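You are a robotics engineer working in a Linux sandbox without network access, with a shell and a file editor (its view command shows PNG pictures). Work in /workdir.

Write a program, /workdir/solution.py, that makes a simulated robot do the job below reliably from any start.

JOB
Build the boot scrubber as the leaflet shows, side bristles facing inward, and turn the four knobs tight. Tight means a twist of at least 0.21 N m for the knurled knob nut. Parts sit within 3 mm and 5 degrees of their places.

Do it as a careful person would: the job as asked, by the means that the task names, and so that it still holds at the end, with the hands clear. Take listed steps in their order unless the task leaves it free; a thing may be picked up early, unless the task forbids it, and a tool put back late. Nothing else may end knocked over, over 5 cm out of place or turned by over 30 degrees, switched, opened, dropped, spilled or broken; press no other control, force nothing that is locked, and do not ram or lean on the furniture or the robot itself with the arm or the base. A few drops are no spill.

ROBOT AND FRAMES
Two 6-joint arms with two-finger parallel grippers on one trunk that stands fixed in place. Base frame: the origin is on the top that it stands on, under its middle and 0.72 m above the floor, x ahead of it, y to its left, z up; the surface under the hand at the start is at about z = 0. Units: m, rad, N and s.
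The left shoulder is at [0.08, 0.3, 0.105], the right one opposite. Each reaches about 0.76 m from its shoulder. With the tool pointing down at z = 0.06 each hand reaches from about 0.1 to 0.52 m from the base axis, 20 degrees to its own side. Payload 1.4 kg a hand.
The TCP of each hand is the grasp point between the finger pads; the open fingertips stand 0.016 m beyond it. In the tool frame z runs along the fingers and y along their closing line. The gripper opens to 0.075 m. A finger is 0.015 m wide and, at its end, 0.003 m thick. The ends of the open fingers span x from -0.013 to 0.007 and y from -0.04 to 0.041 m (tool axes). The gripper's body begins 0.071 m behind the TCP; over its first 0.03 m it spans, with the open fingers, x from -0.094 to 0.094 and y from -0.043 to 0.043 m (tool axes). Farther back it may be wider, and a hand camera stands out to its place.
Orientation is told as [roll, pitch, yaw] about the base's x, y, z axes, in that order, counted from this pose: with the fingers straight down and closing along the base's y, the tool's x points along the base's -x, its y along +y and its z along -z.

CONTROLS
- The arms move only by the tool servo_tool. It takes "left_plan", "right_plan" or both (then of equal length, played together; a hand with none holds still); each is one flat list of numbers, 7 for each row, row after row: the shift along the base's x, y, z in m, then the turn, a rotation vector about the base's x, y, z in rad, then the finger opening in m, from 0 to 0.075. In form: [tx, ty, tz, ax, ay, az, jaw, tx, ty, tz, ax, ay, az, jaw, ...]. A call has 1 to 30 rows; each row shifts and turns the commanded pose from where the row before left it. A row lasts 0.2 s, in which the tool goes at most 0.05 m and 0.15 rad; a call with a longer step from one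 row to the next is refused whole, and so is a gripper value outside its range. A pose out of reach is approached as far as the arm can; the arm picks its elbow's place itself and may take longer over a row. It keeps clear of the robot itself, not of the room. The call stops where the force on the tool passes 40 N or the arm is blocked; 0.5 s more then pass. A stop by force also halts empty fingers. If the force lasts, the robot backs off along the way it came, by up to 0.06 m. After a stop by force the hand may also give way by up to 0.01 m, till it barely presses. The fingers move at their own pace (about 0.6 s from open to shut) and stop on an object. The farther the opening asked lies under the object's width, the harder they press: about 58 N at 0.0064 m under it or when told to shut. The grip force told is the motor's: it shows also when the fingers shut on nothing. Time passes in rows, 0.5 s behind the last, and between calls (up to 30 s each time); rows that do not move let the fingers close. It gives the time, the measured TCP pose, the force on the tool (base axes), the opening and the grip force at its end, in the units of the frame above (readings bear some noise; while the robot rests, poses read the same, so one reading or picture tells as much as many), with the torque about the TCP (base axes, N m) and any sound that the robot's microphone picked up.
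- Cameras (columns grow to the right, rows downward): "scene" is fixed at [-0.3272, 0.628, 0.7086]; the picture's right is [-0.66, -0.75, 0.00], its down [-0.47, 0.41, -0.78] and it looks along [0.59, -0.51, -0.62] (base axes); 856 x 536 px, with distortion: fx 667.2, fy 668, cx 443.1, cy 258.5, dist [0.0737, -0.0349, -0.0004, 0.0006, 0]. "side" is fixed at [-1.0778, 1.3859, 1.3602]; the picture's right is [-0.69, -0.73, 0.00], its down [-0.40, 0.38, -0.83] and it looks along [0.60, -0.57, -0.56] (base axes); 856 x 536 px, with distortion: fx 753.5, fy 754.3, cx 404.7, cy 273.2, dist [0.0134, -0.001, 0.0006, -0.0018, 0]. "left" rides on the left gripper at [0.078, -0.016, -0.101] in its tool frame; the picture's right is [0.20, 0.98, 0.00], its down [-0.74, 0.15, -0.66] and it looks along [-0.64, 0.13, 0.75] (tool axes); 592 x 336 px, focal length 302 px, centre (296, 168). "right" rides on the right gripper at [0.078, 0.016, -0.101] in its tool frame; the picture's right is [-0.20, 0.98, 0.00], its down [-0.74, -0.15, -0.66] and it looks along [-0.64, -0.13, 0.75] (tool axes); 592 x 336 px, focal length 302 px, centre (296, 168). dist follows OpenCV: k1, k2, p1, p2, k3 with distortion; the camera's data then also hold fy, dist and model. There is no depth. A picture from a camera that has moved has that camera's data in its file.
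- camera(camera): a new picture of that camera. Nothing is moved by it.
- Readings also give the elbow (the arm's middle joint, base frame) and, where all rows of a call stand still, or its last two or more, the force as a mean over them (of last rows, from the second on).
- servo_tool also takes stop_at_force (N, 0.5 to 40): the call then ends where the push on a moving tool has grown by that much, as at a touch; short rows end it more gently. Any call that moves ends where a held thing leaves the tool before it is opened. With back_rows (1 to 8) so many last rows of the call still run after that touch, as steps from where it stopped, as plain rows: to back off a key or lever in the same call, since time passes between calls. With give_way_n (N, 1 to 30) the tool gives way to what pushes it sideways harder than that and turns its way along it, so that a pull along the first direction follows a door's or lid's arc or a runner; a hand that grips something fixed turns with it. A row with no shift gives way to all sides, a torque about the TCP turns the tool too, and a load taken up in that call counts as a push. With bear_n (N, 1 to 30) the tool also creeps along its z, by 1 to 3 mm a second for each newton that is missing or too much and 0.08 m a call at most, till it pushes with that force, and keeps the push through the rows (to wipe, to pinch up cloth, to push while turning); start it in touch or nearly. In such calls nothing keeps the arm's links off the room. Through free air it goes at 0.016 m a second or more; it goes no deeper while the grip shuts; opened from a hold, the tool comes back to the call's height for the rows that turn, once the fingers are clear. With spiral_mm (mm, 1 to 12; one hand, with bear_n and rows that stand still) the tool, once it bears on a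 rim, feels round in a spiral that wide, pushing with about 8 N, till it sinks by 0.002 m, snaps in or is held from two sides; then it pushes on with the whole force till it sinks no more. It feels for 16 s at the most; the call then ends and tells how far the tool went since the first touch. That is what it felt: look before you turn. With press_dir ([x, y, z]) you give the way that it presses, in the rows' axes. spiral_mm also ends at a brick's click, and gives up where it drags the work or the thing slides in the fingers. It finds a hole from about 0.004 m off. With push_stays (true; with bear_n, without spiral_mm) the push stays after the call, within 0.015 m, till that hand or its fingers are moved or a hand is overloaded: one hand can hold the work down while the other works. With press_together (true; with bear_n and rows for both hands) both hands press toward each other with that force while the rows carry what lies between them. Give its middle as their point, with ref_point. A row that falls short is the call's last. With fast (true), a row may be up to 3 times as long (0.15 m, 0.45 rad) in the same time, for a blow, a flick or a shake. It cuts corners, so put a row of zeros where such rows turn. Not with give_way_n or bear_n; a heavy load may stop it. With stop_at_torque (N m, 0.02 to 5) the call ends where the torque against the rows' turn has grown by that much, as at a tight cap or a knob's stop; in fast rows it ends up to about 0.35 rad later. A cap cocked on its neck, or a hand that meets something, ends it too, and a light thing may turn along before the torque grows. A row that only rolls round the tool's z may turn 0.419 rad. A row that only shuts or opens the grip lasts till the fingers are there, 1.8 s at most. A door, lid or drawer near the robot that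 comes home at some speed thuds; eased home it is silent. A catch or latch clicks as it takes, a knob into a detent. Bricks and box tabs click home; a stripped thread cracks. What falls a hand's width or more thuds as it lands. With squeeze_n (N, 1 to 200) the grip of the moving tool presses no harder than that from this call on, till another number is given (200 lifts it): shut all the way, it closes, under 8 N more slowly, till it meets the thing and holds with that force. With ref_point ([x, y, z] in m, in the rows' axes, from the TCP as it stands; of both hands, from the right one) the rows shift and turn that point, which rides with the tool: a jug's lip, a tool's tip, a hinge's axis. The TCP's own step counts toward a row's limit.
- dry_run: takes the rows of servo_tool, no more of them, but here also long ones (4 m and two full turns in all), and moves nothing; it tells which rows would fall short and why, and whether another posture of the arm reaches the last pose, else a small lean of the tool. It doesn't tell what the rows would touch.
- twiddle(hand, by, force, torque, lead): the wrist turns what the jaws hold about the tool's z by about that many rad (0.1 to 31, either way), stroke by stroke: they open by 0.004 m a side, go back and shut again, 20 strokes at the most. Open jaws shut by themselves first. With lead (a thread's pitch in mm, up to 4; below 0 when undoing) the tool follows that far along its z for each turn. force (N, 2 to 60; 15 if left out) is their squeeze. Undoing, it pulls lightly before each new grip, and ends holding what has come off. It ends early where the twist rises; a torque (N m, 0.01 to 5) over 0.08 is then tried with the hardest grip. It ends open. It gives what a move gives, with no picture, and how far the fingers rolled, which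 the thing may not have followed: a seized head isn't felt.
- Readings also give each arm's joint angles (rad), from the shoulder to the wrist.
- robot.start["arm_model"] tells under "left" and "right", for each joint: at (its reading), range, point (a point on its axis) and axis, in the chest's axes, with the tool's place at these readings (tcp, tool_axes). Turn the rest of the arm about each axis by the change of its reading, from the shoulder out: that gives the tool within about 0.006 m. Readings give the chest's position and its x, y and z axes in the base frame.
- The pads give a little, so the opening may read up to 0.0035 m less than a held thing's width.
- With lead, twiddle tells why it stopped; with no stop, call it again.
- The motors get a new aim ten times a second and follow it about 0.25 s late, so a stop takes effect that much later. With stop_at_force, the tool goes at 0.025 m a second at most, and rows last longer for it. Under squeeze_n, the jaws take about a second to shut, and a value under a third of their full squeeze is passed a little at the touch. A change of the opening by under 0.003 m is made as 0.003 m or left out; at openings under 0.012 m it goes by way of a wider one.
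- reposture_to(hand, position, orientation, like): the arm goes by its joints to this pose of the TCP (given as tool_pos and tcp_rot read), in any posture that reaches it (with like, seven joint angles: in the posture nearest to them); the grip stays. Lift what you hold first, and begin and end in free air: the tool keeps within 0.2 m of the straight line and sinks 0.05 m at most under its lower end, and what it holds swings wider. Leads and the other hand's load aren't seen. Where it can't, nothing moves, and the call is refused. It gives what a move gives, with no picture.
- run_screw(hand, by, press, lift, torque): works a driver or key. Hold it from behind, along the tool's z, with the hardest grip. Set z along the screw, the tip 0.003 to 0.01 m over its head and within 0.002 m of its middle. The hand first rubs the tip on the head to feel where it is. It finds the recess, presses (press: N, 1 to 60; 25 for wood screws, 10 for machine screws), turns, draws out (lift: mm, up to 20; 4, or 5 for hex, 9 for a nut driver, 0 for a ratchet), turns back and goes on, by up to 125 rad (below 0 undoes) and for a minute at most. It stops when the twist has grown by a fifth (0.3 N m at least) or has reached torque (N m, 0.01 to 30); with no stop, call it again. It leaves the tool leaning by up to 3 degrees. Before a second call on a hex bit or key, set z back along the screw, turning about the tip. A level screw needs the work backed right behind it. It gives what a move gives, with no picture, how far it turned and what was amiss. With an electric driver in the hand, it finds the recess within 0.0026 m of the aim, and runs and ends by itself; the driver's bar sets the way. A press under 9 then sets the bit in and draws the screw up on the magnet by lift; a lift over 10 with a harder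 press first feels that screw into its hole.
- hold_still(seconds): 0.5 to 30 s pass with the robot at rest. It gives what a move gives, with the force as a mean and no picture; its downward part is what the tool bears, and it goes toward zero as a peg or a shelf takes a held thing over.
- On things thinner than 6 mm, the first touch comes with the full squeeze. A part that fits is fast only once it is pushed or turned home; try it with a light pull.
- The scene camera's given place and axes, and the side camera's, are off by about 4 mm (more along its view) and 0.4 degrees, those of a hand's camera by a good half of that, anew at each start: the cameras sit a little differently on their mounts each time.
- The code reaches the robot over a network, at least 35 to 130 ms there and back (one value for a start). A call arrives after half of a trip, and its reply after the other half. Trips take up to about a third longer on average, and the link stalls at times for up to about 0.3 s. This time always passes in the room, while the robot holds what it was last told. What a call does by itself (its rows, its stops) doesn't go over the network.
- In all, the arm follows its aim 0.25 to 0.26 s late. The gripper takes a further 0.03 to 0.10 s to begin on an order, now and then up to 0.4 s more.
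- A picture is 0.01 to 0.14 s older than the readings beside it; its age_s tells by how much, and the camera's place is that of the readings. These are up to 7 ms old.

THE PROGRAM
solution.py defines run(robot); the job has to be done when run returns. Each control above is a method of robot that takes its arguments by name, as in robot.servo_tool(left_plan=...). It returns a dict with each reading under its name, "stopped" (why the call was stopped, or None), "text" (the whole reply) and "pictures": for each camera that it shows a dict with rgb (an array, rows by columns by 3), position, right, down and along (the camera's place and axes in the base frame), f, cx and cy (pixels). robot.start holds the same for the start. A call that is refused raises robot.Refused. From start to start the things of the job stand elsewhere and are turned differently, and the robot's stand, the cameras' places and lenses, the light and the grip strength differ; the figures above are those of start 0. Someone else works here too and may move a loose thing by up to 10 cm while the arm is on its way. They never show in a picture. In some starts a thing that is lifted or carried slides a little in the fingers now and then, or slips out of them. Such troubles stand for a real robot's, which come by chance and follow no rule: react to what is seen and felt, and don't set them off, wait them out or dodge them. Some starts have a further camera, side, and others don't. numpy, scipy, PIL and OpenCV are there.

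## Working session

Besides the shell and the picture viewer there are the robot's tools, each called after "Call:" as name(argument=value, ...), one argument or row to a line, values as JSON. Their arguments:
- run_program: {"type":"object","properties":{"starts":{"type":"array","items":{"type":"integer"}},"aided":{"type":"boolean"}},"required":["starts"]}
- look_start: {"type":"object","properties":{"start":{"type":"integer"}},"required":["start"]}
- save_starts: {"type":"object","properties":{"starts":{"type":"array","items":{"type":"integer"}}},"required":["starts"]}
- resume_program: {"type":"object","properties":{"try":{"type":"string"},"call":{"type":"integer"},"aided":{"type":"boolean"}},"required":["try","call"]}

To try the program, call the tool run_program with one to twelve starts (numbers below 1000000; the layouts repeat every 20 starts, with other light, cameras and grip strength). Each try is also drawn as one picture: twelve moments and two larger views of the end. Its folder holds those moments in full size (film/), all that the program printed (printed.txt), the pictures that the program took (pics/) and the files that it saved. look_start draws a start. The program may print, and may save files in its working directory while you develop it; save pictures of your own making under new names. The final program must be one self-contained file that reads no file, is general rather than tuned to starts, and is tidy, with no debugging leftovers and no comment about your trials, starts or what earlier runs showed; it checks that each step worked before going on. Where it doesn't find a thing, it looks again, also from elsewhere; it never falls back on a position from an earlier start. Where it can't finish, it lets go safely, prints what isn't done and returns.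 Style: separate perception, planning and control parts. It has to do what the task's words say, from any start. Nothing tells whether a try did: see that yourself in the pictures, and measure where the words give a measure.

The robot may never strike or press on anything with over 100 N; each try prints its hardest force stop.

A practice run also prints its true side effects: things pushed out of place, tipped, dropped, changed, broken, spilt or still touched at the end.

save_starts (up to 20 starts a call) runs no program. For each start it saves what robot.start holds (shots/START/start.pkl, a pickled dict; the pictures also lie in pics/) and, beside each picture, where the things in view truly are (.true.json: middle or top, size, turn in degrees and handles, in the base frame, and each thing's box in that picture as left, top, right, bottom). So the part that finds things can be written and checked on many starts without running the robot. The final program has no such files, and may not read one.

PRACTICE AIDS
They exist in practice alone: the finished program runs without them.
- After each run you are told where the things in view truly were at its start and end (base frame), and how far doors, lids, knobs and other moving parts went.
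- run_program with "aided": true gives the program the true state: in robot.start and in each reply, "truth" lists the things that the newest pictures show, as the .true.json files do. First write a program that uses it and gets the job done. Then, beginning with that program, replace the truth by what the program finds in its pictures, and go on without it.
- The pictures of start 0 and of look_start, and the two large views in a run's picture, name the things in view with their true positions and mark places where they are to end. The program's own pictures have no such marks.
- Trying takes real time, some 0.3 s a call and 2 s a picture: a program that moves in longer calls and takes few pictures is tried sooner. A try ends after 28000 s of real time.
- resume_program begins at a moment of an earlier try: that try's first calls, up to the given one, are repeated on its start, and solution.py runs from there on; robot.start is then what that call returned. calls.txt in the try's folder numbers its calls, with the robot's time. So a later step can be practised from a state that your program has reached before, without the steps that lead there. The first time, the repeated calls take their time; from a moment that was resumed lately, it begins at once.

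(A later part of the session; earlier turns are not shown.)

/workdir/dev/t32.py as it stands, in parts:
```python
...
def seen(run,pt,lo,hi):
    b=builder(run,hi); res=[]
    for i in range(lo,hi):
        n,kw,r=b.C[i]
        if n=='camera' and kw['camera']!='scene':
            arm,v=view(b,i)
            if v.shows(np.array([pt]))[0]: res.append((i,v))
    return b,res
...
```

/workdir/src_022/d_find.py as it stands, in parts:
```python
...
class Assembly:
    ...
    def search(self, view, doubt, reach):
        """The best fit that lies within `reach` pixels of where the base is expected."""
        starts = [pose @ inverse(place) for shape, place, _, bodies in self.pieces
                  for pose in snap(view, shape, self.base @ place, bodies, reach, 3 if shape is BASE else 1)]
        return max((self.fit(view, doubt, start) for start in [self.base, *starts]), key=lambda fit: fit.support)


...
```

Call:
run_program(
  starts=[100,102,106,110,113,115,117,118,111,104,114,112],
)

```text
start 100: the program ran to its end; ended at 1991 s after 1041 calls; force stops 0; side effects: none; picture: runs/022_start100/film.png
truly, at the start (base frame, m): scrubber base middle [0.325, 0.058, 0.064], turned -90.0 degrees; red sole brush middle [0.28, 0.233, 0.029], turned -90.0 degrees; red sole brush middle [0.28, 0.301, 0.029], turned -90.0 degrees; red sole brush middle [0.28, 0.369, 0.029], turned -90.0 degrees; scraper bar middle [0.28, 0.434, 0.023], turned 0.0 degrees; scraper bar middle [0.28, 0.49, 0.023], turned 0.0 degrees; spacer sleeve middle [0.509, 0.372, 0.009], turned 93.0 degrees; spacer sleeve middle [0.507, 0.333, 0.009], turned -98.0 degrees; spacer sleeve middle [0.416, 0.376, 0.021], turned 26.0 degrees; spacer sleeve middle [0.457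, 0.503, 0.021], turned -119.0 degrees; blue side brush middle [0.28, -0.124, 0.025], turned -90.0 degrees; blue side brush middle [0.28, -0.204, 0.025], turned 90.0 degrees; yellow side brush middle [0.28, -0.284, 0.025], turned -90.0 degrees; yellow side brush middle [0.28, -0.364, 0.025], turned 90.0 degrees; knurled knob nut middle [0.445, -0.132, 0.022], turned -90.0 degrees; knurled knob nut middle [0.445, -0.202, 0.022], turned -90.0 degrees
truly, at the end (base frame, m): scrubber base middle [0.325, 0.058, 0.064], turned -90.0 degrees; red sole brush middle [0.324, 0.109, 0.03], turned -90.0 degrees; red sole brush middle [0.325, 0.058, 0.03], turned -90.0 degrees; red sole brush middle [0.324, 0.008, 0.03], turned -90.0 degrees; scraper bar middle [0.24, 0.058, 0.04], turned -90.0 degrees; scraper bar middle [0.409, 0.059, 0.04], turned -90.0 degrees; spacer sleeve middle [0.24, -0.042, 0.042], turned -127.0 degrees; spacer sleeve middle [0.41, -0.041, 0.042], turned 40.0 degrees; spacer sleeve middle [0.239, 0.158, 0.042], turned -3.0 degrees; spacer sleeve middle [0.409, 0.159, 0.042], turned 46.0 degrees; blue side brush middle [0.325, 0.144, 0.07], turned -90.0 degrees; blue side brush middle [0.324, -0.028, 0.07], turned 91.0 degrees; yellow side brush middle [0.325, 0.145, 0.102], turned -90.0 degrees; yellow side brush middle [0.325, -0.028, 0.102], turned 90.0 degrees; knurled knob nut middle [0.24, 0.158, 0.131], turned -106.0 degrees; knurled knob nut middle [0.24, -0.042, 0.131], turned -59.0 degrees
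not where it was seen: sleeve; trying again
The boot scrubber is built, and its four knobs are tight.

start 102: the program ran to its end; ended at 1825 s after 1050 calls; force stops 0; side effects: none; picture: runs/022_start102/film.png
truly, at the start (base frame, m): scrubber base middle [0.325, 0.058, 0.064], turned -90.0 degrees; red sole brush middle [0.28, 0.233, 0.029], turned -90.0 degrees; red sole brush middle [0.28, 0.301, 0.029], turned -90.0 degrees; red sole brush middle [0.28, 0.369, 0.029], turned -90.0 degrees; scraper bar middle [0.28, 0.434, 0.023], turned 0.0 degrees; scraper bar middle [0.239, 0.494, 0.023], turned 171.0 degrees; spacer sleeve middle [0.445, 0.243, 0.021], turned -90.0 degrees; spacer sleeve middle [0.477, 0.43, 0.021], turned -166.0 degrees; spacer sleeve middle [0.445, 0.482, 0.021], turned 34.0 degrees; spacer sleeve middle [0.417, 0.389, 0.021], turned 116.0 degrees; blue side brush middle [0.28, -0.124, 0.025], turned -90.0 degrees; blue side brush middle [0.28, -0.204, 0.025], turned 90.0 degrees; yellow side brush middle [0.28, -0.284, 0.025], turned -90.0 degrees; yellow side brush middle [0.28, -0.364, 0.025], turned 90.0 degrees; knurled knob nut middle [0.423, -0.119, 0.022], turned 163.0 degrees; knurled knob nut middle [0.445, -0.202, 0.022], turned -90.0 degrees
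truly, at the end (base frame, m): scrubber base middle [0.325, 0.058, 0.064], turned -90.0 degrees; red sole brush middle [0.324, 0.108, 0.03], turned -90.0 degrees; red sole brush middle [0.324, 0.058, 0.03], turned -90.0 degrees; red sole brush middle [0.325, 0.008, 0.03], turned -90.0 degrees; scraper bar middle [0.24, 0.059, 0.04], turned -90.0 degrees; scraper bar middle [0.41, 0.059, 0.04], turned 90.0 degrees; spacer sleeve middle [0.41, 0.158, 0.042], turned 133.0 degrees; spacer sleeve middle [0.24, -0.041, 0.043], turned 76.0 degrees; spacer sleeve middle [0.24, 0.158, 0.042], turned 27.0 degrees; blue side brush middle [0.324, 0.144, 0.07], turned -90.0 degrees; blue side brush middle [0.324, -0.028, 0.07], turned 90.0 degrees; yellow side brush middle [0.325, 0.144, 0.102], turned -90.0 degrees; yellow side brush middle [0.325, -0.028, 0.102], turned 90.0 degrees; knurled knob nut middle [0.41, 0.158, 0.131], turned 62.0 degrees; knurled knob nut middle [0.24, -0.042, 0.132], turned -123.0 degrees; knurled knob nut middle [0.24, 0.158, 0.131], turned -45.0 degrees
the right arm was stopped: stopped in row 5 (right hand): the held thing left the tool; the commanded pose is now the measured one; trying again
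The boot scrubber is built, and its four knobs are tight.

start 106: the program ran to its end; ended at 1911 s after 1028 calls; force stops 0; side effects: none; picture: runs/022_start106/film.png
truly, at the start (base frame, m): scrubber base middle [0.325, 0.058, 0.064], turned -90.0 degrees; red sole brush middle [0.28, 0.233, 0.029], turned -90.0 degrees; red sole brush middle [0.28, 0.301, 0.029], turned -90.0 degrees; red sole brush middle [0.28, 0.369, 0.029], turned -90.0 degrees; scraper bar middle [0.264, 0.42, 0.023], turned 3.0 degrees; scraper bar middle [0.415, 0.482, 0.023], turned 5.0 degrees; spacer sleeve middle [0.458, 0.244, 0.021], turned -45.0 degrees; spacer sleeve middle [0.479, 0.323, 0.021], turned -35.0 degrees; spacer sleeve middle [0.471, 0.426, 0.021], turned 179.0 degrees; spacer sleeve middle [0.224, 0.49, 0.021], turned -167.0 degrees; blue side brush middle [0.28, -0.124, 0.025], turned -90.0 degrees; blue side brush middle [0.28, -0.204, 0.025], turned 90.0 degrees; yellow side brush middle [0.28, -0.284, 0.025], turned -90.0 degrees; yellow side brush middle [0.247, -0.431, 0.019], turned -96.0 degrees; knurled knob nut middle [0.437, -0.106, 0.022], turned 58.0 degrees; knurled knob nut middle [0.445, -0.202, 0.022], turned -90.0 degrees
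truly, at the end (base frame, m): scrubber base middle [0.325, 0.058, 0.064], turned -90.0 degrees; red sole brush middle [0.324, 0.058, 0.03], turned -90.0 degrees; red sole brush middle [0.325, 0.108, 0.03], turned -90.0 degrees; red sole brush middle [0.325, 0.009, 0.03], turned -90.0 degrees; scraper bar middle [0.24, 0.058, 0.04], turned -90.0 degrees; scraper bar middle [0.409, 0.059, 0.04], turned -90.0 degrees; spacer sleeve middle [0.41, -0.042, 0.041], turned -90.0 degrees; spacer sleeve middle [0.41, 0.159, 0.043], turned 153.0 degrees; spacer sleeve middle [0.24, 0.158, 0.042], turned 14.0 degrees; blue side brush middle [0.324, 0.144, 0.07], turned -90.0 degrees; blue side brush middle [0.325, -0.028, 0.069], turned 90.0 degrees; yellow side brush middle [0.324, -0.028, 0.101], turned 90.0 degrees; yellow side brush middle [0.325, 0.144, 0.102], turned -90.0 degrees; knurled knob nut middle [0.41, 0.158, 0.131], turned 50.0 degrees; knurled knob nut middle [0.24, 0.158, 0.131], turned 1.0 degrees; knurled knob nut middle [0.24, -0.042, 0.13], turned -180.0 degrees
The boot scrubber is built, and its four knobs are tight.

start 110: the program ran to its end; ended at 1746 s after 1006 calls; force stops 0; side effects: none; picture: runs/022_start110/film.png
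truly, at the start (base frame, m): scrubber base middle [0.325, 0.058, 0.064], turned -90.0 degrees; red sole brush middle [0.28, 0.233, 0.029], turned -90.0 degrees; red sole brush middle [0.28, 0.301, 0.029], turned -90.0 degrees; red sole brush middle [0.28, 0.369, 0.029], turned -90.0 degrees; scraper bar middle [0.262, 0.431, 0.023], turned -175.0 degrees; scraper bar middle [0.28, 0.49, 0.023], turned 0.0 degrees; spacer sleeve middle [0.482, 0.314, 0.021], turned -14.0 degrees; spacer sleeve middle [0.464, 0.492, 0.021], turned -13.0 degrees; spacer sleeve middle [0.418, 0.326, 0.021], turned 44.0 degrees; spacer sleeve middle [0.449, 0.219, 0.021], turned 65.0 degrees; blue side brush middle [0.28, -0.124, 0.025], turned -90.0 degrees; blue side brush middle [0.28, -0.204, 0.025], turned 90.0 degrees; yellow side brush middle [0.28, -0.284, 0.025], turned -90.0 degrees; yellow side brush middle [0.28, -0.364, 0.025], turned 90.0 degrees; knurled knob nut middle [0.442, -0.117, 0.022], turned 169.0 degrees; knurled knob nut middle [0.445, -0.202, 0.022], turned -90.0 degrees
truly, at the end (base frame, m): scrubber base middle [0.325, 0.058, 0.064], turned -90.0 degrees; red sole brush middle [0.326, 0.058, 0.03], turned -90.0 degrees; red sole brush middle [0.325, 0.108, 0.03], turned -90.0 degrees; red sole brush middle [0.324, 0.008, 0.03], turned -90.0 degrees; scraper bar middle [0.41, 0.058, 0.04], turned 90.0 degrees; scraper bar middle [0.239, 0.059, 0.04], turned -90.0 degrees; spacer sleeve middle [0.409, -0.043, 0.042], turned -41.0 degrees; spacer sleeve middle [0.41, 0.157, 0.042], turned 167.0 degrees; spacer sleeve middle [0.24, 0.158, 0.041], turned -16.0 degrees; spacer sleeve middle [0.24, -0.042, 0.042], turned 43.0 degrees; blue side brush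 middle [0.324, 0.144, 0.069], turned -90.0 degrees; blue side brush middle [0.324, -0.028, 0.07], turned 90.0 degrees; yellow side brush middle [0.325, 0.144, 0.101], turned -90.0 degrees; yellow side brush middle [0.324, -0.028, 0.102], turned 90.0 degrees; knurled knob nut middle [0.41, 0.158, 0.13], turned 109.0 degrees; knurled knob nut middle [0.41, -0.042, 0.131], turned -174.0 degrees
The boot scrubber is built, and its four knobs are tight.

start 113: the program ran to its end; ended at 1796 s after 994 calls; force stops 0; side effects: none; picture: runs/022_start113/film.png
truly, at the start (base frame, m): scrubber base middle [0.325, 0.058, 0.064], turned -90.0 degrees; red sole brush middle [0.28, 0.233, 0.029], turned -90.0 degrees; red sole brush middle [0.28, 0.301, 0.029], turned -90.0 degrees; red sole brush middle [0.28, 0.369, 0.029], turned -90.0 degrees; scraper bar middle [0.28, 0.434, 0.023], turned 0.0 degrees; scraper bar middle [0.193, 0.511, 0.023], turned 6.0 degrees; spacer sleeve middle [0.511, 0.381, 0.009], turned 90.0 degrees; spacer sleeve middle [0.42, 0.254, 0.021], turned 111.0 degrees; spacer sleeve middle [0.423, 0.35, 0.021], turned 106.0 degrees; spacer sleeve middle [0.381, 0.476, 0.021], turned 78.0 degrees; blue side brush middle [0.28, -0.124, 0.025], turned -90.0 degrees; blue side brush middle [0.28, -0.204, 0.025], turned 90.0 degrees; yellow side brush middle [0.28, -0.284, 0.025], turned -90.0 degrees; yellow side brush middle [0.255, -0.398, 0.025], turned 61.0 degrees; knurled knob nut middle [0.421, -0.141, 0.022], turned -5.0 degrees; knurled knob nut middle [0.445, -0.202, 0.022], turned -90.0 degrees
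truly, at the end (base frame, m): scrubber base middle [0.325, 0.058, 0.064], turned -90.0 degrees; red sole brush middle [0.325, 0.008, 0.03], turned -90.0 degrees; red sole brush middle [0.324, 0.058, 0.03], turned -90.0 degrees; red sole brush middle [0.324, 0.108, 0.03], turned -90.0 degrees; scraper bar middle [0.24, 0.058, 0.04], turned -90.0 degrees; scraper bar middle [0.41, 0.059, 0.04], turned -90.0 degrees; spacer sleeve middle [0.41, -0.042, 0.043], turned -67.0 degrees; spacer sleeve middle [0.24, 0.158, 0.041], turned 44.0 degrees; spacer sleeve middle [0.24, -0.042, 0.043], turned -177.0 degrees; spacer sleeve middle [0.41, 0.158, 0.041], turned 24.0 degrees; blue side brush middle [0.325, 0.144, 0.069], turned -90.0 degrees; blue side brush middle [0.324, -0.028, 0.07], turned 90.0 degrees; yellow side brush middle [0.324, 0.145, 0.101], turned -90.0 degrees; yellow side brush middle [0.324, -0.028, 0.102], turned 90.0 degrees; knurled knob nut middle [0.24, -0.042, 0.131], turned 149.0 degrees; knurled knob nut middle [0.41, -0.042, 0.132], turned -101.0 degrees
the left arm was stopped: stopped in row 23 (left hand): the held thing left the tool; the commanded pose is now the measured one; trying again
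The boot scrubber is built, and its four knobs are tight.

start 115: the program ran to its end; ended at 2100 s after 1159 calls; force stops 0; side effects: none; picture: runs/022_start115/film.png
truly, at the start (base frame, m): scrubber base middle [0.325, 0.058, 0.064], turned -90.0 degrees; red sole brush middle [0.268, 0.228, 0.029], turned -89.0 degrees; red sole brush middle [0.268, 0.296, 0.029], turned -89.0 degrees; red sole brush middle [0.267, 0.364, 0.029], turned -89.0 degrees; scraper bar middle [0.266, 0.429, 0.023], turned 1.0 degrees; scraper bar middle [0.217, 0.548, 0.007], turned 2.0 degrees; spacer sleeve middle [0.425, 0.26, 0.021], turned 160.0 degrees; spacer sleeve middle [0.505, 0.462, 0.009], turned -90.0 degrees; spacer sleeve middle [0.413, 0.333, 0.021], turned -94.0 degrees; spacer sleeve middle [0.435, 0.51, 0.021], turned -169.0 degrees; blue side brush middle [0.272, -0.129, 0.025], turned -89.0 degrees; blue side brush middle [0.273, -0.209, 0.025], turned 91.0 degrees; yellow side brush middle [0.274, -0.289, 0.025], turned -89.0 degrees; yellow side brush middle [0.216, -0.454, 0.019], turned -77.0 degrees; knurled knob nut middle [0.434, -0.109, 0.022], turned 10.0 degrees; knurled knob nut middle [0.438, -0.205, 0.022], turned -89.0 degrees
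truly, at the end (base frame, m): scrubber base middle [0.325, 0.058, 0.064], turned -90.0 degrees; red sole brush middle [0.325, 0.108, 0.03], turned -90.0 degrees; red sole brush middle [0.325, 0.058, 0.03], turned -90.0 degrees; red sole brush middle [0.325, 0.008, 0.03], turned -90.0 degrees; scraper bar middle [0.24, 0.058, 0.04], turned -90.0 degrees; scraper bar middle [0.411, 0.058, 0.04], turned -90.0 degrees; spacer sleeve middle [0.41, 0.158, 0.042], turned 128.0 degrees; spacer sleeve middle [0.41, -0.043, 0.042], turned -158.0 degrees; spacer sleeve middle [0.24, 0.157, 0.042], turned -153.0 degrees; spacer sleeve middle [0.24, -0.043, 0.041], turned 125.0 degrees; blue side brush middle [0.324, 0.144, 0.07], turned -90.0 degrees; blue side brush middle [0.324, -0.029, 0.07], turned 90.0 degrees; yellow side brush middle [0.325, 0.144, 0.102], turned -90.0 degrees; yellow side brush middle [0.324, -0.029, 0.102], turned 90.0 degrees; knurled knob nut middle [0.41, 0.158, 0.131], turned -65.0 degrees; knurled knob nut middle [0.24, 0.158, 0.13], turned -147.0 degrees
the left arm was stopped: out of reach; trying again
the left arm was stopped: out of reach; trying again
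the left arm was stopped: out of reach; trying again
the left arm was stopped: out of reach; trying again
not where it was seen: scraper bar; trying again
not where it was seen: scraper bar; trying again
The boot scrubber is built, and its four knobs are tight.

start 117: the program ran to its end; ended at 2061 s after 1168 calls; force stops 0; side effects: none; picture: runs/022_start117/film.png
truly, at the start (base frame, m): scrubber base middle [0.325, 0.058, 0.064], turned -90.0 degrees; red sole brush middle [0.28, 0.233, 0.029], turned -90.0 degrees; red sole brush middle [0.28, 0.301, 0.029], turned -90.0 degrees; red sole brush middle [0.374, 0.37, 0.029], turned 90.0 degrees; scraper bar middle [0.203, 0.416, 0.023], turned -180.0 degrees; scraper bar middle [0.271, 0.517, 0.023], turned -146.0 degrees; spacer sleeve middle [0.504, 0.321, 0.009], turned 88.0 degrees; spacer sleeve middle [0.471, 0.471, 0.021], turned -73.0 degrees; spacer sleeve middle [0.422, 0.477, 0.021], turned -23.0 degrees; spacer sleeve middle [0.441, 0.241, 0.021], turned -54.0 degrees; blue side brush middle [0.28, -0.124, 0.025], turned -90.0 degrees; blue side brush middle [0.28, -0.204, 0.025], turned 90.0 degrees; yellow side brush middle [0.28, -0.284, 0.025], turned -90.0 degrees; yellow side brush middle [0.366, -0.438, 0.019], turned -103.0 degrees; knurled knob nut middle [0.438, -0.139, 0.022], turned -105.0 degrees; knurled knob nut middle [0.445, -0.202, 0.022], turned -90.0 degrees
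truly, at the end (base frame, m): scrubber base middle [0.325, 0.058, 0.064], turned -90.0 degrees; red sole brush middle [0.325, 0.008, 0.03], turned -90.0 degrees; red sole brush middle [0.324, 0.058, 0.03], turned -90.0 degrees; red sole brush middle [0.325, 0.108, 0.03], turned 90.0 degrees; scraper bar middle [0.41, 0.058, 0.04], turned 90.0 degrees; scraper bar middle [0.241, 0.058, 0.04], turned 90.0 degrees; spacer sleeve middle [0.24, -0.042, 0.042], turned -19.0 degrees; spacer sleeve middle [0.41, 0.158, 0.041], turned -64.0 degrees; spacer sleeve middle [0.24, 0.158, 0.041], turned -67.0 degrees; blue side brush middle [0.325, 0.144, 0.069], turned -90.0 degrees; blue side brush middle [0.324, -0.028, 0.07], turned 90.0 degrees; yellow side brush middle [0.325, 0.144, 0.101], turned -90.0 degrees; yellow side brush middle [0.324, -0.028, 0.102], turned 90.0 degrees; knurled knob nut middle [0.41, 0.158, 0.13], turned -61.0 degrees; knurled knob nut middle [0.41, -0.042, 0.131], turned 152.0 degrees; knurled knob nut middle [0.24, -0.042, 0.131], turned 31.0 degrees
the left arm was stopped: stopped in row 5 (left hand): the held thing left the tool; the commanded pose is now the measured one; trying again
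not where it was seen: red sole brush; trying again
not where it was seen: sleeve; trying again
not where it was seen: blue side brush; trying again
the fingers didn't get round the yellow side brush; trying again
The boot scrubber is built, and its four knobs are tight.

start 118: the program ran to its end; ended at 1848 s after 1027 calls; force stops 0; side effects: none; picture: runs/022_start118/film.png
truly, at the start (base frame, m): scrubber base middle [0.325, 0.058, 0.064], turned -90.0 degrees; red sole brush middle [0.28, 0.233, 0.029], turned -90.0 degrees; red sole brush middle [0.28, 0.301, 0.029], turned -90.0 degrees; red sole brush middle [0.28, 0.369, 0.029], turned -90.0 degrees; scraper bar middle [0.28, 0.434, 0.023], turned 0.0 degrees; scraper bar middle [0.28, 0.49, 0.023], turned 0.0 degrees; spacer sleeve middle [0.489, 0.38, 0.021], turned -105.0 degrees; spacer sleeve middle [0.467, 0.338, 0.021], turned -67.0 degrees; spacer sleeve middle [0.505, 0.49, 0.009], turned -88.0 degrees; spacer sleeve middle [0.449, 0.484, 0.021], turned 55.0 degrees; blue side brush middle [0.28, -0.124, 0.025], turned -90.0 degrees; blue side brush middle [0.28, -0.204, 0.025], turned 90.0 degrees; yellow side brush middle [0.28, -0.284, 0.025], turned -90.0 degrees; yellow side brush middle [0.332, -0.432, 0.02], turned -102.0 degrees; knurled knob nut middle [0.428, -0.139, 0.022], turned 115.0 degrees; knurled knob nut middle [0.42, -0.2, 0.022], turned -127.0 degrees
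truly, at the end (base frame, m): scrubber base middle [0.325, 0.058, 0.064], turned -90.0 degrees; red sole brush middle [0.326, 0.058, 0.03], turned -90.0 degrees; red sole brush middle [0.325, 0.107, 0.03], turned -90.0 degrees; red sole brush middle [0.325, 0.008, 0.03], turned -90.0 degrees; scraper bar middle [0.409, 0.059, 0.04], turned -90.0 degrees; scraper bar middle [0.24, 0.059, 0.04], turned -90.0 degrees; spacer sleeve middle [0.24, -0.042, 0.042], turned -45.0 degrees; spacer sleeve middle [0.41, 0.158, 0.041], turned -64.0 degrees; spacer sleeve middle [0.41, -0.042, 0.042], turned -14.0 degrees; spacer sleeve middle [0.24, 0.158, 0.041], turned -18.0 degrees; blue side brush middle [0.324, 0.144, 0.069], turned -90.0 degrees; blue side brush middle [0.324, -0.028, 0.07], turned 90.0 degrees; yellow side brush middle [0.326, 0.144, 0.101], turned -90.0 degrees; yellow side brush middle [0.324, -0.029, 0.102], turned 90.0 degrees; knurled knob nut middle [0.41, 0.158, 0.13], turned -142.0 degrees; knurled knob nut middle [0.24, 0.158, 0.13], turned -60.0 degrees
The boot scrubber is built, and its four knobs are tight.

start 111: the program ran to its end; ended at 1829 s after 1023 calls; force stops 0; side effects: none; picture: runs/022_start111/film.png
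truly, at the start (base frame, m): scrubber base middle [0.325, 0.058, 0.064], turned -90.0 degrees; red sole brush middle [0.28, 0.233, 0.029], turned -90.0 degrees; red sole brush middle [0.28, 0.301, 0.029], turned -90.0 degrees; red sole brush middle [0.28, 0.369, 0.029], turned -90.0 degrees; scraper bar middle [0.28, 0.434, 0.023], turned 0.0 degrees; scraper bar middle [0.28, 0.49, 0.023], turned 0.0 degrees; spacer sleeve middle [0.441, 0.324, 0.021], turned -124.0 degrees; spacer sleeve middle [0.486, 0.395, 0.021], turned 33.0 degrees; spacer sleeve middle [0.44, 0.466, 0.021], turned 74.0 degrees; spacer sleeve middle [0.478, 0.504, 0.021], turned 31.0 degrees; blue side brush middle [0.28, -0.124, 0.025], turned -90.0 degrees; blue side brush middle [0.28, -0.204, 0.025], turned 90.0 degrees; yellow side brush middle [0.28, -0.284, 0.025], turned -90.0 degrees; yellow side brush middle [0.258, -0.398, 0.025], turned 110.0 degrees; knurled knob nut middle [0.445, -0.132, 0.022], turned -90.0 degrees; knurled knob nut middle [0.445, -0.202, 0.022], turned -90.0 degrees
truly, at the end (base frame, m): scrubber base middle [0.325, 0.058, 0.064], turned -90.0 degrees; red sole brush middle [0.324, 0.007, 0.03], turned -90.0 degrees; red sole brush middle [0.324, 0.058, 0.03], turned -90.0 degrees; red sole brush middle [0.324, 0.108, 0.03], turned -90.0 degrees; scraper bar middle [0.41, 0.059, 0.04], turned -90.0 degrees; scraper bar middle [0.24, 0.059, 0.04], turned -90.0 degrees; spacer sleeve middle [0.24, 0.159, 0.042], turned -155.0 degrees; spacer sleeve middle [0.24, -0.042, 0.042], turned -4.0 degrees; spacer sleeve middle [0.409, 0.159, 0.041], turned -20.0 degrees; spacer sleeve middle [0.41, -0.042, 0.042], turned -63.0 degrees; blue side brush middle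 [0.324, 0.145, 0.07], turned -90.0 degrees; blue side brush middle [0.324, -0.028, 0.07], turned 90.0 degrees; yellow side brush middle [0.324, 0.144, 0.102], turned -90.0 degrees; yellow side brush middle [0.324, -0.028, 0.102], turned 90.0 degrees; knurled knob nut middle [0.24, 0.158, 0.131], turned 0.0 degrees; knurled knob nut middle [0.41, -0.042, 0.13], turned -85.0 degrees
not where it was seen: sleeve; trying again
not where it was seen: blue side brush; trying again
The boot scrubber is built, and its four knobs are tight.

start 104: the program ran to its end; ended at 1881 s after 1043 calls; force stops 0; side effects: none; picture: runs/022_start104/film.png
truly, at the start (base frame, m): scrubber base middle [0.325, 0.058, 0.064], turned -90.0 degrees; red sole brush middle [0.28, 0.233, 0.029], turned -90.0 degrees; red sole brush middle [0.28, 0.301, 0.029], turned -90.0 degrees; red sole brush middle [0.28, 0.369, 0.029], turned -90.0 degrees; scraper bar middle [0.28, 0.434, 0.023], turned 0.0 degrees; scraper bar middle [0.189, 0.526, 0.022], turned 162.0 degrees; spacer sleeve middle [0.487, 0.302, 0.021], turned 155.0 degrees; spacer sleeve middle [0.338, 0.512, 0.021], turned 159.0 degrees; spacer sleeve middle [0.437, 0.471, 0.021], turned 135.0 degrees; spacer sleeve middle [0.511, 0.477, 0.009], turned -88.0 degrees; blue side brush middle [0.28, -0.124, 0.025], turned -90.0 degrees; blue side brush middle [0.28, -0.204, 0.025], turned 90.0 degrees; yellow side brush middle [0.28, -0.284, 0.025], turned -90.0 degrees; yellow side brush middle [0.212, -0.472, 0.016], turned -85.0 degrees; knurled knob nut middle [0.43, -0.152, 0.022], turned 166.0 degrees; knurled knob nut middle [0.445, -0.202, 0.022], turned -90.0 degrees
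truly, at the end (base frame, m): scrubber base middle [0.325, 0.058, 0.064], turned -90.0 degrees; red sole brush middle [0.325, 0.058, 0.03], turned -90.0 degrees; red sole brush middle [0.326, 0.108, 0.03], turned -90.0 degrees; red sole brush middle [0.324, 0.008, 0.03], turned -90.0 degrees; scraper bar middle [0.24, 0.059, 0.04], turned -90.0 degrees; scraper bar middle [0.409, 0.058, 0.04], turned 90.0 degrees; spacer sleeve middle [0.24, 0.158, 0.043], turned 69.0 degrees; spacer sleeve middle [0.41, 0.158, 0.042], turned 55.0 degrees; spacer sleeve middle [0.41, -0.042, 0.042], turned 39.0 degrees; blue side brush middle [0.324, 0.144, 0.07], turned -90.0 degrees; blue side brush middle [0.325, -0.028, 0.07], turned 90.0 degrees; yellow side brush middle [0.325, -0.029, 0.102], turned 90.0 degrees; yellow side brush middle [0.325, 0.144, 0.102], turned -90.0 degrees; knurled knob nut middle [0.41, 0.158, 0.131], turned 112.0 degrees; knurled knob nut middle [0.24, 0.158, 0.132], turned -138.0 degrees; knurled knob nut middle [0.41, -0.042, 0.131], turned -164.0 degrees
not where it was seen: red sole brush; trying again
The boot scrubber is built, and its four knobs are tight.

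start 114: the program ran to its end; ended at 1805 s after 998 calls; force stops 0; side effects: none; picture: runs/022_start114/film.png
truly, at the start (base frame, m): scrubber base middle [0.325, 0.058, 0.064], turned -90.0 degrees; red sole brush middle [0.265, 0.23, 0.029], turned -90.0 degrees; red sole brush middle [0.265, 0.298, 0.029], turned -90.0 degrees; red sole brush middle [0.266, 0.366, 0.029], turned -90.0 degrees; scraper bar middle [0.266, 0.431, 0.023], turned 0.0 degrees; scraper bar middle [0.267, 0.487, 0.023], turned 0.0 degrees; spacer sleeve middle [0.43, 0.239, 0.021], turned -90.0 degrees; spacer sleeve middle [0.431, 0.41, 0.021], turned 89.0 degrees; spacer sleeve middle [0.421, 0.285, 0.021], turned 103.0 degrees; spacer sleeve middle [0.473, 0.47, 0.021], turned -109.0 degrees; blue side brush middle [0.262, -0.127, 0.025], turned -90.0 degrees; blue side brush middle [0.261, -0.207, 0.025], turned 90.0 degrees; yellow side brush middle [0.26, -0.287, 0.025], turned -90.0 degrees; yellow side brush middle [0.26, -0.367, 0.025], turned 90.0 degrees; knurled knob nut middle [0.432, -0.121, 0.022], turned 85.0 degrees; knurled knob nut middle [0.435, -0.19, 0.022], turned 0.0 degrees
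truly, at the end (base frame, m): scrubber base middle [0.325, 0.058, 0.064], turned -90.0 degrees; red sole brush middle [0.324, 0.108, 0.03], turned -90.0 degrees; red sole brush middle [0.324, 0.008, 0.03], turned -90.0 degrees; red sole brush middle [0.324, 0.058, 0.03], turned -90.0 degrees; scraper bar middle [0.24, 0.058, 0.04], turned -90.0 degrees; scraper bar middle [0.409, 0.059, 0.04], turned -90.0 degrees; spacer sleeve middle [0.41, 0.158, 0.042], turned -89.0 degrees; spacer sleeve middle [0.24, -0.042, 0.042], turned 142.0 degrees; spacer sleeve middle [0.24, 0.158, 0.042], turned 102.0 degrees; spacer sleeve middle [0.41, -0.042, 0.042], turned -169.0 degrees; blue side brush middle [0.324, 0.145, 0.07], turned -90.0 degrees; blue side brush middle [0.324, -0.028, 0.07], turned 90.0 degrees; yellow side brush middle [0.325, 0.144, 0.102], turned -90.0 degrees; yellow side brush middle [0.324, -0.029, 0.102], turned 90.0 degrees; knurled knob nut middle [0.24, 0.158, 0.131], turned 150.0 degrees; knurled knob nut middle [0.41, -0.042, 0.131], turned 30.0 degrees
the left arm was stopped: stopped in row 5 (left hand): the held thing left the tool; the commanded pose is now the measured one; trying again
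The boot scrubber is built, and its four knobs are tight.

start 112: the program ran to its end; ended at 1836 s after 1013 calls; force stops 0; side effects: none; picture: runs/022_start112/film.png
truly, at the start (base frame, m): scrubber base middle [0.325, 0.058, 0.064], turned -90.0 degrees; red sole brush middle [0.279, 0.232, 0.029], turned -90.0 degrees; red sole brush middle [0.279, 0.3, 0.029], turned -90.0 degrees; red sole brush middle [0.28, 0.368, 0.029], turned -90.0 degrees; scraper bar middle [0.28, 0.433, 0.023], turned 0.0 degrees; scraper bar middle [0.246, 0.525, 0.021], turned 176.0 degrees; spacer sleeve middle [0.483, 0.416, 0.021], turned 66.0 degrees; spacer sleeve middle [0.483, 0.312, 0.021], turned 60.0 degrees; spacer sleeve middle [0.459, 0.244, 0.021], turned -130.0 degrees; spacer sleeve middle [0.433, 0.468, 0.021], turned 41.0 degrees; blue side brush middle [0.277, -0.125, 0.025], turned -90.0 degrees; blue side brush middle [0.276, -0.205, 0.025], turned 90.0 degrees; yellow side brush middle [0.276, -0.285, 0.025], turned -90.0 degrees; yellow side brush middle [0.235, -0.421, 0.023], turned -55.0 degrees; knurled knob nut middle [0.45, -0.158, 0.022], turned -90.0 degrees; knurled knob nut middle [0.441, -0.204, 0.022], turned -90.0 degrees
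truly, at the end (base frame, m): scrubber base middle [0.325, 0.058, 0.064], turned -90.0 degrees; red sole brush middle [0.325, 0.108, 0.03], turned -90.0 degrees; red sole brush middle [0.325, 0.059, 0.03], turned -90.0 degrees; red sole brush middle [0.325, 0.008, 0.03], turned -90.0 degrees; scraper bar middle [0.24, 0.059, 0.04], turned -90.0 degrees; scraper bar middle [0.41, 0.059, 0.04], turned 90.0 degrees; spacer sleeve middle [0.41, 0.159, 0.042], turned 35.0 degrees; spacer sleeve middle [0.241, -0.042, 0.041], turned 92.0 degrees; spacer sleeve middle [0.411, -0.042, 0.042], turned 170.0 degrees; spacer sleeve middle [0.24, 0.158, 0.042], turned -3.0 degrees; blue side brush middle [0.324, 0.145, 0.07], turned -90.0 degrees; blue side brush middle [0.325, -0.028, 0.07], turned 90.0 degrees; yellow side brush middle [0.324, 0.145, 0.102], turned -90.0 degrees; yellow side brush middle [0.325, -0.028, 0.102], turned 90.0 degrees; knurled knob nut middle [0.41, 0.158, 0.131], turned -72.0 degrees; knurled knob nut middle [0.24, 0.158, 0.131], turned -144.0 degrees
the left arm was stopped: stopped in row 9 (left hand): the held thing left the tool; the commanded pose is now the measured one; trying again
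the fingers didn't get round the blue side brush; trying again
the left arm was stopped: stopped in row 5 (left hand): the held thing left the tool; the commanded pose is now the measured one; trying again
The boot scrubber is built, and its four knobs are tight.
```

```bash
cd /workdir; grep -B4 -A1 "out of reach$" runs/022_start115/notes.txt | grep -v checkpoint | cut -c1-230 | head -50; cat > dev/t60.py <<'EOF'
import re, glob
for run in sorted(glob.glob('/workdir/runs/02[012]_*')):
    seq=[]; at=None; steps=0; last=None
    for l in open(run+'/notes.txt'):
        m=re.search(r'stroke (\w+) \[\s*([-\d.]+)\s+([-\d.]+)\s+([-\d.]+)\s*\]',l)
        if m: at=('N' if float(m[2])<(375 if int(run.split('start')[1])%20==16 else 325) else 'F')+('+' if float(m[3])>58 else '-')+m[1][0]; steps=0
        m=re.search(r'lean ([-\d.]+)',l)
        if m: steps+=1; last=m[1]
        m=re.search(r'TIGHTENED (-?\d+) (\w+)',l)
        if m: seq.append(f'{at}:{m[1]}({steps}){"" if m[2]=="True" else "!"}')
    print(run.split('/')[-1][:3],run.split('start')[1].rjust(3),' '.join(seq))
EOF
python dev/t60.py
```

```text
[ 194  369.7  106] find 0.42 scraper bar [270.7 349.5  25.6] yaw -0 tilt 0
[ 194  369.7  107] PICK left scraper bar [270.7 349.5  25.6] yaw -0 tilt 0 grasp 19 cost 4.0 2.2
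[ 194  369.7  107] travel left [266.4 349.5 107.3] 24
[ 196  377.7  107] confirm scraper bar 0.6 0.57 77 [ 0.2 -0.4  0.8] [ 0.4 -0.1  0.3]
[ 197  379.1  107] SETBACK the left arm was stopped: out of reach
[ 197  379.1  108] travel left [338.   49.9 215.7] 20
--
[ 199  382.9  109] PICK left scraper bar [270.7 349.5  25.6] yaw -0 tilt 0 grasp 19 cost 5.0 2.2
[ 199  382.9  109] travel left [266.4 349.5 107.3] 20
[ 201  386.9  109] confirm scraper bar 0.62 0.6 81 [0.3 0.2 0.7] [ 0.3 -0.1  0.3]
[ 202  388.5  109] SETBACK the left arm was stopped: out of reach
[ 202  388.5  110] travel left [257.8  33.6 170.9] 15
--
[ 214  404.4  113] skip 0.14 scraper bar [365.1 193.3  24. ] yaw 1 tilt 7
[ 214  404.4  114] PICK left scraper bar [271.3 350.2  22.8] yaw 0 tilt 0 grasp 20 cost 4.8 2.4
[ 214  404.4  114] travel left [266.2 350.2 103.9] 24
[ 216  412.6  114] confirm scraper bar 0.52 0.5 56 [ 0.6 -0.4  2. ] [ 0.1 -0.5 -0.2]
[ 217  413.7  114] SETBACK the left arm was stopped: out of reach
[ 217  413.7  115] travel left [257.8  33.6 170.9] 14
--
[ 219  417.4  116] PICK left scraper bar [271.3 350.2  22.8] yaw 0 tilt 0 grasp 19 cost 5.5 2.2
[ 219  417.4  116] travel left [267.1 350.2 104.5] 14
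[ 221  421.4  117] confirm scraper bar 0.6 0.58 79 [ 0.7 -0.5  1.9] [ 0.3 -0.4 -0.1]
[ 222  423.0  117] SETBACK the left arm was stopped: out of reach
[ 222  423.0  118] travel left [338.   49.9 215.7] 20
020  60 N+l:416(6) F+l:460(9) F-r:314(10) N-r:316(3) N+l:0(2) F+l:1(2) F-r:1(2)
020  62 N+l:550(12) F-r:316(5) N-r:283(23) F+l:232(11) N+l:0(2) F-r:12(11) N-r:8(5)
020  63 N-r:439(6) F+l:467(12) F-r:167(9) N+l:297(11) N-r:0(2) F+l:7(4) F-r:30(13) N+l:30(22) N-r:0(2) F+l:9(5) F-r:8(5)
020  65 F+l:420(8) F-r:80(11) N+l:622(6) N-r:313(3) F+l:1(2) F-r:5(4) N+l:4(4)
020  66 F-r:373(8) F+l:107(14) N+l:379(3) N-r:314(3) F-r:2(3) F+l:5(5) N+l:1(2)
020  70 F+l:326(4) N+l:560(12) N-r:313(2) F-r:247(6) F+l:1(2) N+l:3(3) N-r:1(3)
020  73 N-r:454(4) F-r:301(15) F+l:320(2) N+l:315(3) N-r:2(3) F-r:3(2) F+l:1(2)
020  75 N-r:498(4) F+l:298(10) N+l:311(3) F-r:242(3) N-r:4(3) F+l:2(2) N+l:0(3)
020  76 F-r:368(4) N+l:379(4) F+l:283(14) N-r:303(4) F-r:1(2) N+l:2(3) F+l:9(7)
020  77 N+l:565(18) F+l:319(5) F-r:229(6) N-r:316(2) N+l:1(2) F+l:1(3) F-r:25(16) N-r:0(2) N+l:1(2) F+l:1(2)
020  78 N-r:502(2) F+l:377(11) F-r:115(30) N+l:312(2) N-r:1(3) F+l:2(2) F-r:24(13) N+l:1(2) N-r:1(2) F+l:2(2)
020  79 N-r:517(3) F+l:402(3) N+l:306(3) F-r:94(12) N-r:1(3) F+l:2(3) N+l:0(2)
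021  81 N-r:494(9) F-r:282(10) N+l:312(2) F+l:282(10) N-r:1(2) F-r:7(5) N+l:0(2)
021  83 N-r:438(9) F+l:308(7) N+l:472(3) F-r:245(7) N-r:2(3) F+l:1(2) N+l:0(2)
021  84 F-r:441(2) N-r:484(3) F+l:33(16) N+l:228(16) F-r:8(7) N-r:1(2) F+l:19(14)
021  85 F-r:440(2) N+l:398(8) F+l:141(7) N-r:309(3) F-r:2(2) N+l:0(2) F+l:20(14) N-r:4(5) F-r:5(5) N+l:0(2)
021  87 N+l:504(11) F+l:327(7) F-r:291(12) N-r:326(3) N+l:0(2) F+l:5(4) F-r:34(7) N-r:3(3) N+l:0(3) F+l:2(3)
021  88 N+l:412(3) F-r:437(10) F+l:318(2) N-r:312(2) N+l:1(2) F-r:4(3) F+l:2(2)
021  89 F+l:332(8) N-r:425(10) N+l:399(3) F-r:317(7) F+l:2(2) N-r:3(3) N+l:2(2)
021  91 N-r:514(2) F+l:274(5) N+l:325(39) F-r:249(7) N-r:1(2) F+l:14(11) N+l:1(2)
021  92 F+l:436(9) F-r:70(6) N+l:622(3) N-r:165(2) F+l:0(2) F-r:4(3) N+l:1(2)
021  94 F+l:330(11) N-r:426(10) N+l:394(10) F-r:269(6) F+l:1(2) N-r:2(3) N+l:6(5)
021  96 F-r:378(11) N-r:374(12) F+l:265(5) N+l:318(3) F-r:14(9) N-r:1(3) F+l:20(10)
021  99 F+l:326(5) N-r:433(20) N+l:375(3) F-r:315(3) F+l:1(2) N-r:2(3) N+l:0(2)
022 100 F+l:470(12) F-r:312(3) N+l:425(6) N-r:328(2) F+l:8(6) F-r:1(2) N+l:0(2)
022 102 N+l:563(16) F-r:344(20) F+l:212(11) N-r:54(27) N+l:0(2) F-r:3(3) F+l:10(7)
022 104 N-r:492(3) F-r:294(14) F+l:285(37) N+l:19(13) N-r:1(2) F-r:5(4)
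022 106 F-r:376(9) F+l:102(12) N-r:551(11) N+l:317(3) F-r:3(3) F+l:7(7) N-r:1(3)
022 110 F+l:417(5) N+l:627(4) N-r:315(3) F-r:88(31) F+l:1(2) N+l:1(3) N-r:2(3)
022 111 N-r:356(6) N+l:314(3) F+l:473(8) F-r:328(12) N-r:0(2) N+l:1(2) F+l:1(2)
022 112 F+l:329(5) N-r:430(18) F-r:251(8) N+l:399(5) F+l:0(2) N-r:2(3) F-r:13(9)
022 113 F+l:487(2) N+l:540(8) N-r:165(4) F-r:9(5) F+l:1(2) N+l:1(3)
022 114 N-r:427(3) F+l:273(4) N+l:319(39) F-r:259(2) N-r:1(2) F+l:10(6) N+l:1(3)
022 115 N-r:498(5) F+l:308(16) F-r:245(7) N+l:461(2) N-r:1(3) F+l:4(3) F-r:6(5)
022 117 N+l:629(3) F+l:422(11) F-r:44(11) N-r:315(2) N+l:0(2) F+l:1(2) F-r:21(13) N-r:1(2) N+l:1(3) F+l:1(2)
022 118 F+l:424(10) N+l:622(2) F-r:44(8) N-r:315(2) F+l:2(2) N+l:1(2) F-r:29(13) N-r:1(3) F+l:1(2) N+l:1(2)
```

```bash
cd /workdir; cat > dev/t61.py <<'EOF'
import re, glob, collections
rows=collections.defaultdict(list)
for run in sorted(glob.glob('/workdir/runs/02[012]_*')):
    at=None; seen=set(); s=run.split('start')[1]
    for l in open(run+'/notes.txt'):
        m=re.search(r'stroke (\w+) \[\s*([-\d.]+)\s+([-\d.]+)\s+([-\d.]+)\s*\] (\d+) (-?\d+) (\d+)',l)
        if m: at=('N' if float(m[2])<(375 if int(s)%20==16 else 325) else 'F')+('+' if float(m[3])>58 else '-')+m[1][0]; st=f'g{m[5]} {m[6]}/{m[7]}'; turns=[]; leans=[]
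        m=re.search(r'\] turn \d+ .*? (-?\d+) twist ([-\d.]+)',l)
        if m: turns.append(f'{m[1]}({m[2]})')
        m=re.search(r'lean ([-\d.]+) .* yaw ([-\d.]+)',l)
        if m: leans.append((float(m[1]),float(m[2])))
        m=re.search(r'TIGHTENED (-?\d+) (\w+)',l)
        if m and at not in seen:
            order='2nd' if any(k[0]==at[0] for k in seen) else '1st'; seen.add(at)
            rows[at].append(f'{s:>3} {order} {m[1]:>3} {st} {" ".join(turns)} | n{len(leans)} yaw {leans[0][1]:.0f}>{leans[-1][1]:.0f} '+' '.join(f'{a:.2f}'[1:] for a,_ in leans[1:][:2]+leans[3:][-2:]))
import sys
for k in sys.argv[1:]:
    print(k); print('\n'.join(sorted(rows[k], key=lambda r:(r[4:7], int(r[8:11])))))
EOF
python dev/t61.py N-r N+l
```

```text
N-r
111 1st 356 g5 -217/180 179(0.02) 176(-0.01) | n6 yaw 152>146 .38 .44 .45 .42
 96 1st 374 g5 -232/165 164(0.03) 163(0.12) 47(-0.05) | n12 yaw -84>-99 .32 .34 .45 .46
 89 1st 425 g5 -225/165 165(0.08) 164(0.08) 96(-0.14) | n10 yaw -125>-141 .30 .32 .46 .44
 94 1st 426 g5 -225/165 164(0.01) 165(0.06) 97(0.03) | n10 yaw -128>-142 .26 .33 .45 .43
114 1st 427 g5 -225/165 165(0.07) 164(0.05) 98(-0.08) | n3 yaw -143>-143 .46 .63
112 1st 430 g5 -217/172 172(0.06) 172(0.14) 86(-0.01) | n18 yaw -98>-124 .35 .34 .40 .47
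 99 1st 433 g5 -217/172 172(0.05) 172(0.1) 88(0.01) | n20 yaw -100>-126 .31 .35 .50 .43
 83 1st 438 g5 -217/172 172(0.06) 172(0.06) 94(-0.01) | n9 yaw -121>-132 .43 .34 .40 .42
 63 1st 439 g5 -217/172 172(0.08) 171(0.11) 96(-0.02) | n6 yaw -128>-133 .43 .36 .49 .50
 73 1st 454 g5 -225/158 157(0.09) 157(0.0) 139(0.02) | n4 yaw 179>176 .46 .33 .58
 84 1st 484 g5 -217/172 172(0.1) 172(0.07) 140(-0.03) | n3 yaw -176>-178 .53 .46
104 1st 492 g5 -217/172 172(0.07) 172(0.08) 148(-0.02) | n3 yaw 176>175 .45 .42
 81 1st 494 g5 -232/150 150(0.04) 150(0.04) 148(0.15) 47(-0.04) | n9 yaw -86>-99 .32 .36 .40 .40
 75 1st 498 g5 -225/165 165(0.09) 164(0.05) 164(0.16) 5(-0.04) | n4 yaw -46>-50 .35 .51 .41
115 1st 498 g5 -225/165 165(0.06) 164(0.13) 163(0.34) 6(-0.0) | n5 yaw -46>-51 .32 .38 .41 .41
 78 1st 502 g5 -225/165 165(0.06) 165(0.06) 164(0.15) 9(0.06) | n2 yaw -53>-54 .55
 91 1st 514 g5 -217/172 172(-0.01) 171(0.12) 170(0.24) 0(-0.03) | n2 yaw -38>-38 .67
 79 1st 517 g5 -217/172 172(0.09) 172(0.08) 171(0.26) 2(-0.05) | n3 yaw -38>-39 .51 .61
106 1st 551 g5 -217/172 172(0.04) 172(0.08) 171(0.2) 37(-0.07) | n11 yaw -56>-74 .28 .33 .41 .52
102 2nd  54 g5 -217/172 30(0.06) 24(0.01) | n27 yaw -39>-61 .35 .50 .40 .42
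 92 2nd 165 g5 -217/172 165(0.0) | n2 yaw 158>158 .60
113 2nd 165 g5 -225/158 156(0.29) 9(0.0) | n4 yaw -50>-54 .30 .46 .43
 62 2nd 283 g5 -217/172 51(0.05) 170(0.26) 63(0.01) | n23 yaw -38>-100 .38 .40 .52 .40
 76 2nd 303 g5 -232/165 165(0.04) 139(0.01) | n4 yaw 173>169 .32 .41 .52
 85 2nd 309 g5 -217/172 172(0.04) 137(-0.03) | n3 yaw -173>-174 .44 .50
 88 2nd 312 g5 -217/172 171(0.14) 141(0.06) | n2 yaw -178>-178 .63
 65 2nd 313 g5 -217/172 171(0.12) 142(0.04) | n3 yaw -178>-180 .54 .58
 70 2nd 313 g5 -217/172 171(0.12) 142(0.12) | n2 yaw -178>-179 .58
 66 2nd 314 g5 -217/172 172(0.05) 142(-0.13) | n3 yaw -177>-179 .46 .50
110 2nd 315 g5 -217/180 178(0.21) 137(0.1) | n3 yaw -173>-174 .51 .66
117 2nd 315 g5 -225/165 164(0.12) 151(0.1) | n2 yaw 164>164 .56
118 2nd 315 g5 -225/165 164(0.16) 152(-0.01) | n2 yaw 164>163 .59
 60 2nd 316 g5 -217/172 172(0.17) 144(-0.01) | n3 yaw 179>178 .53 .67
 77 2nd 316 g5 -225/165 164(0.08) 152(0.14) | n2 yaw 165>163 .56
 87 2nd 326 g5 -217/172 171(0.13) 155(-0.06) | n3 yaw 170>168 .49 .46
100 2nd 328 g5 -217/172 171(0.2) 157(-0.04) | n2 yaw 166>165 .61
N+l
 66 1st 379 g4 -278/240 240(0.11) 140(-0.02) | n3 yaw 124>123 .48 .47
 76 1st 379 g4 -270/240 239(0.02) 140(0.13) | n4 yaw 133>130 .31 .45 .42
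 85 1st 398 g4 -285/225 224(0.05) 174(-0.02) | n8 yaw 90>82 .29 .46 .51 .41
 88 1st 412 g4 -278/240 239(0.06) 173(-0.04) | n3 yaw 92>90 .52 .40
 60 1st 416 g4 -278/240 240(0.09) 176(-0.01) | n6 yaw 92>86 .30 .42 .52 .55
100 1st 425 g4 -278/240 240(0.09) 185(0.05) | n6 yaw 82>78 .33 .45 .43 .58
 87 1st 504 g4 -285/225 225(0.07) 224(0.11) 55(0.02) | n11 yaw -146>-160 .37 .38 .42 .42
113 1st 540 g4 -278/240 240(0.03) 239(0.04) 61(-0.02) | n8 yaw -147>-158 .28 .36 .42 .41
 62 1st 550 g4 -278/240 239(0.03) 239(0.09) 72(0.03) | n12 yaw -153>-169 .27 .34 .45 .45
 70 1st 560 g4 -285/232 233(0.1) 231(0.06) 96(-0.08) | n12 yaw 172>159 .40 .30 .53 .41
102 1st 563 g4 -285/225 225(0.04) 224(0.15) 114(0.08) | n16 yaw 161>141 .31 .30 .45 .41
 77 1st 565 g4 -278/240 240(0.06) 239(0.11) 86(0.0) | n18 yaw -163>176 .37 .48 .51 .46
 65 1st 622 g4 -285/225 225(0.08) 224(0.06) 173(0.0) | n6 yaw 88>82 .32 .37 .39 .57
 92 1st 622 g4 -278/240 240(0.03) 238(0.08) 144(-0.13) | n3 yaw 120>118 .52 .49
118 1st 622 g5 -315/158 157(0.03) 157(0.05) 157(0.09) 151(-0.03) | n2 yaw 75>74 .63
110 1st 627 g4 -285/232 232(0.09) 232(0.04) 164(0.01) | n4 yaw 94>91 .38 .44 .45
117 1st 629 g4 -278/240 240(0.09) 239(0.06) 150(0.03) | n3 yaw 114>113 .55 .50
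104 2nd  19 g5 -322/142 19(0.04) | n13 yaw -144>-161 .30 .34 .45 .41
 84 2nd 228 g5 -322/142 141(0.1) 87(-0.03) | n16 yaw 154>131 .29 .34 .50 .40
 63 2nd 297 g4 -285/225 223(0.33) 75(-0.12) | n11 yaw -167>-180 .42 .34 .51 .44
 79 2nd 306 g4 -278/240 239(0.19) 67(0.08) | n3 yaw -163>-165 .39 .59
 75 2nd 311 g5 -322/150 149(0.1) 148(0.18) 14(0.11) | n3 yaw -155>-156 .42 .48
 78 2nd 312 g5 -315/158 157(0.08) 155(0.39) 1(0.09) | n2 yaw -135>-136 .63
 81 2nd 312 g5 -315/158 157(0.09) 155(0.42) 1(0.04) | n2 yaw -135>-136 .63
111 2nd 314 g4 -278/240 239(0.18) 75(0.14) | n3 yaw -172>-172 .46 .47
 73 2nd 315 g4 -292/217 216(0.14) 99(0.13) | n3 yaw 150>149 .45 .53
106 2nd 317 g4 -278/240 238(0.16) 79(0.12) | n3 yaw -176>-176 .48 .50
 96 2nd 318 g4 -270/240 239(0.16) 79(0.05) | n3 yaw -168>-169 .46 .44
114 2nd 319 g4 -315/172 170(0.29) 116(-0.05) 32(-0.05) | n39 yaw 145>-167 .27 .31 .50 .45
 91 2nd 325 g4 -278/240 238(0.42) 58(-0.15) 30(-0.12) | n39 yaw -118>-127 .26 .39 .48 .42
 99 2nd 375 g4 -278/240 239(0.06) 137(0.17) | n3 yaw 127>126 .37 .57
 94 2nd 394 g4 -307/188 186(0.02) 185(0.29) 22(-0.03) | n10 yaw -136>-150 .35 .32 .44 .42
 89 2nd 399 g4 -278/240 239(0.09) 159(-0.07) | n3 yaw 105>103 .41 .42
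112 2nd 399 g4 -285/232 231(0.0) 167(-0.05) | n5 yaw 92>88 .45 .34 .41 .41
115 2nd 461 g5 -315/158 157(0.05) 156(0.11) 148(0.01) | n2 yaw 78>77 .68
 83 2nd 472 g4 -278/232 232(0.09) 230(0.24) 10(-0.02) | n3 yaw -106>-108 .41 .42
```

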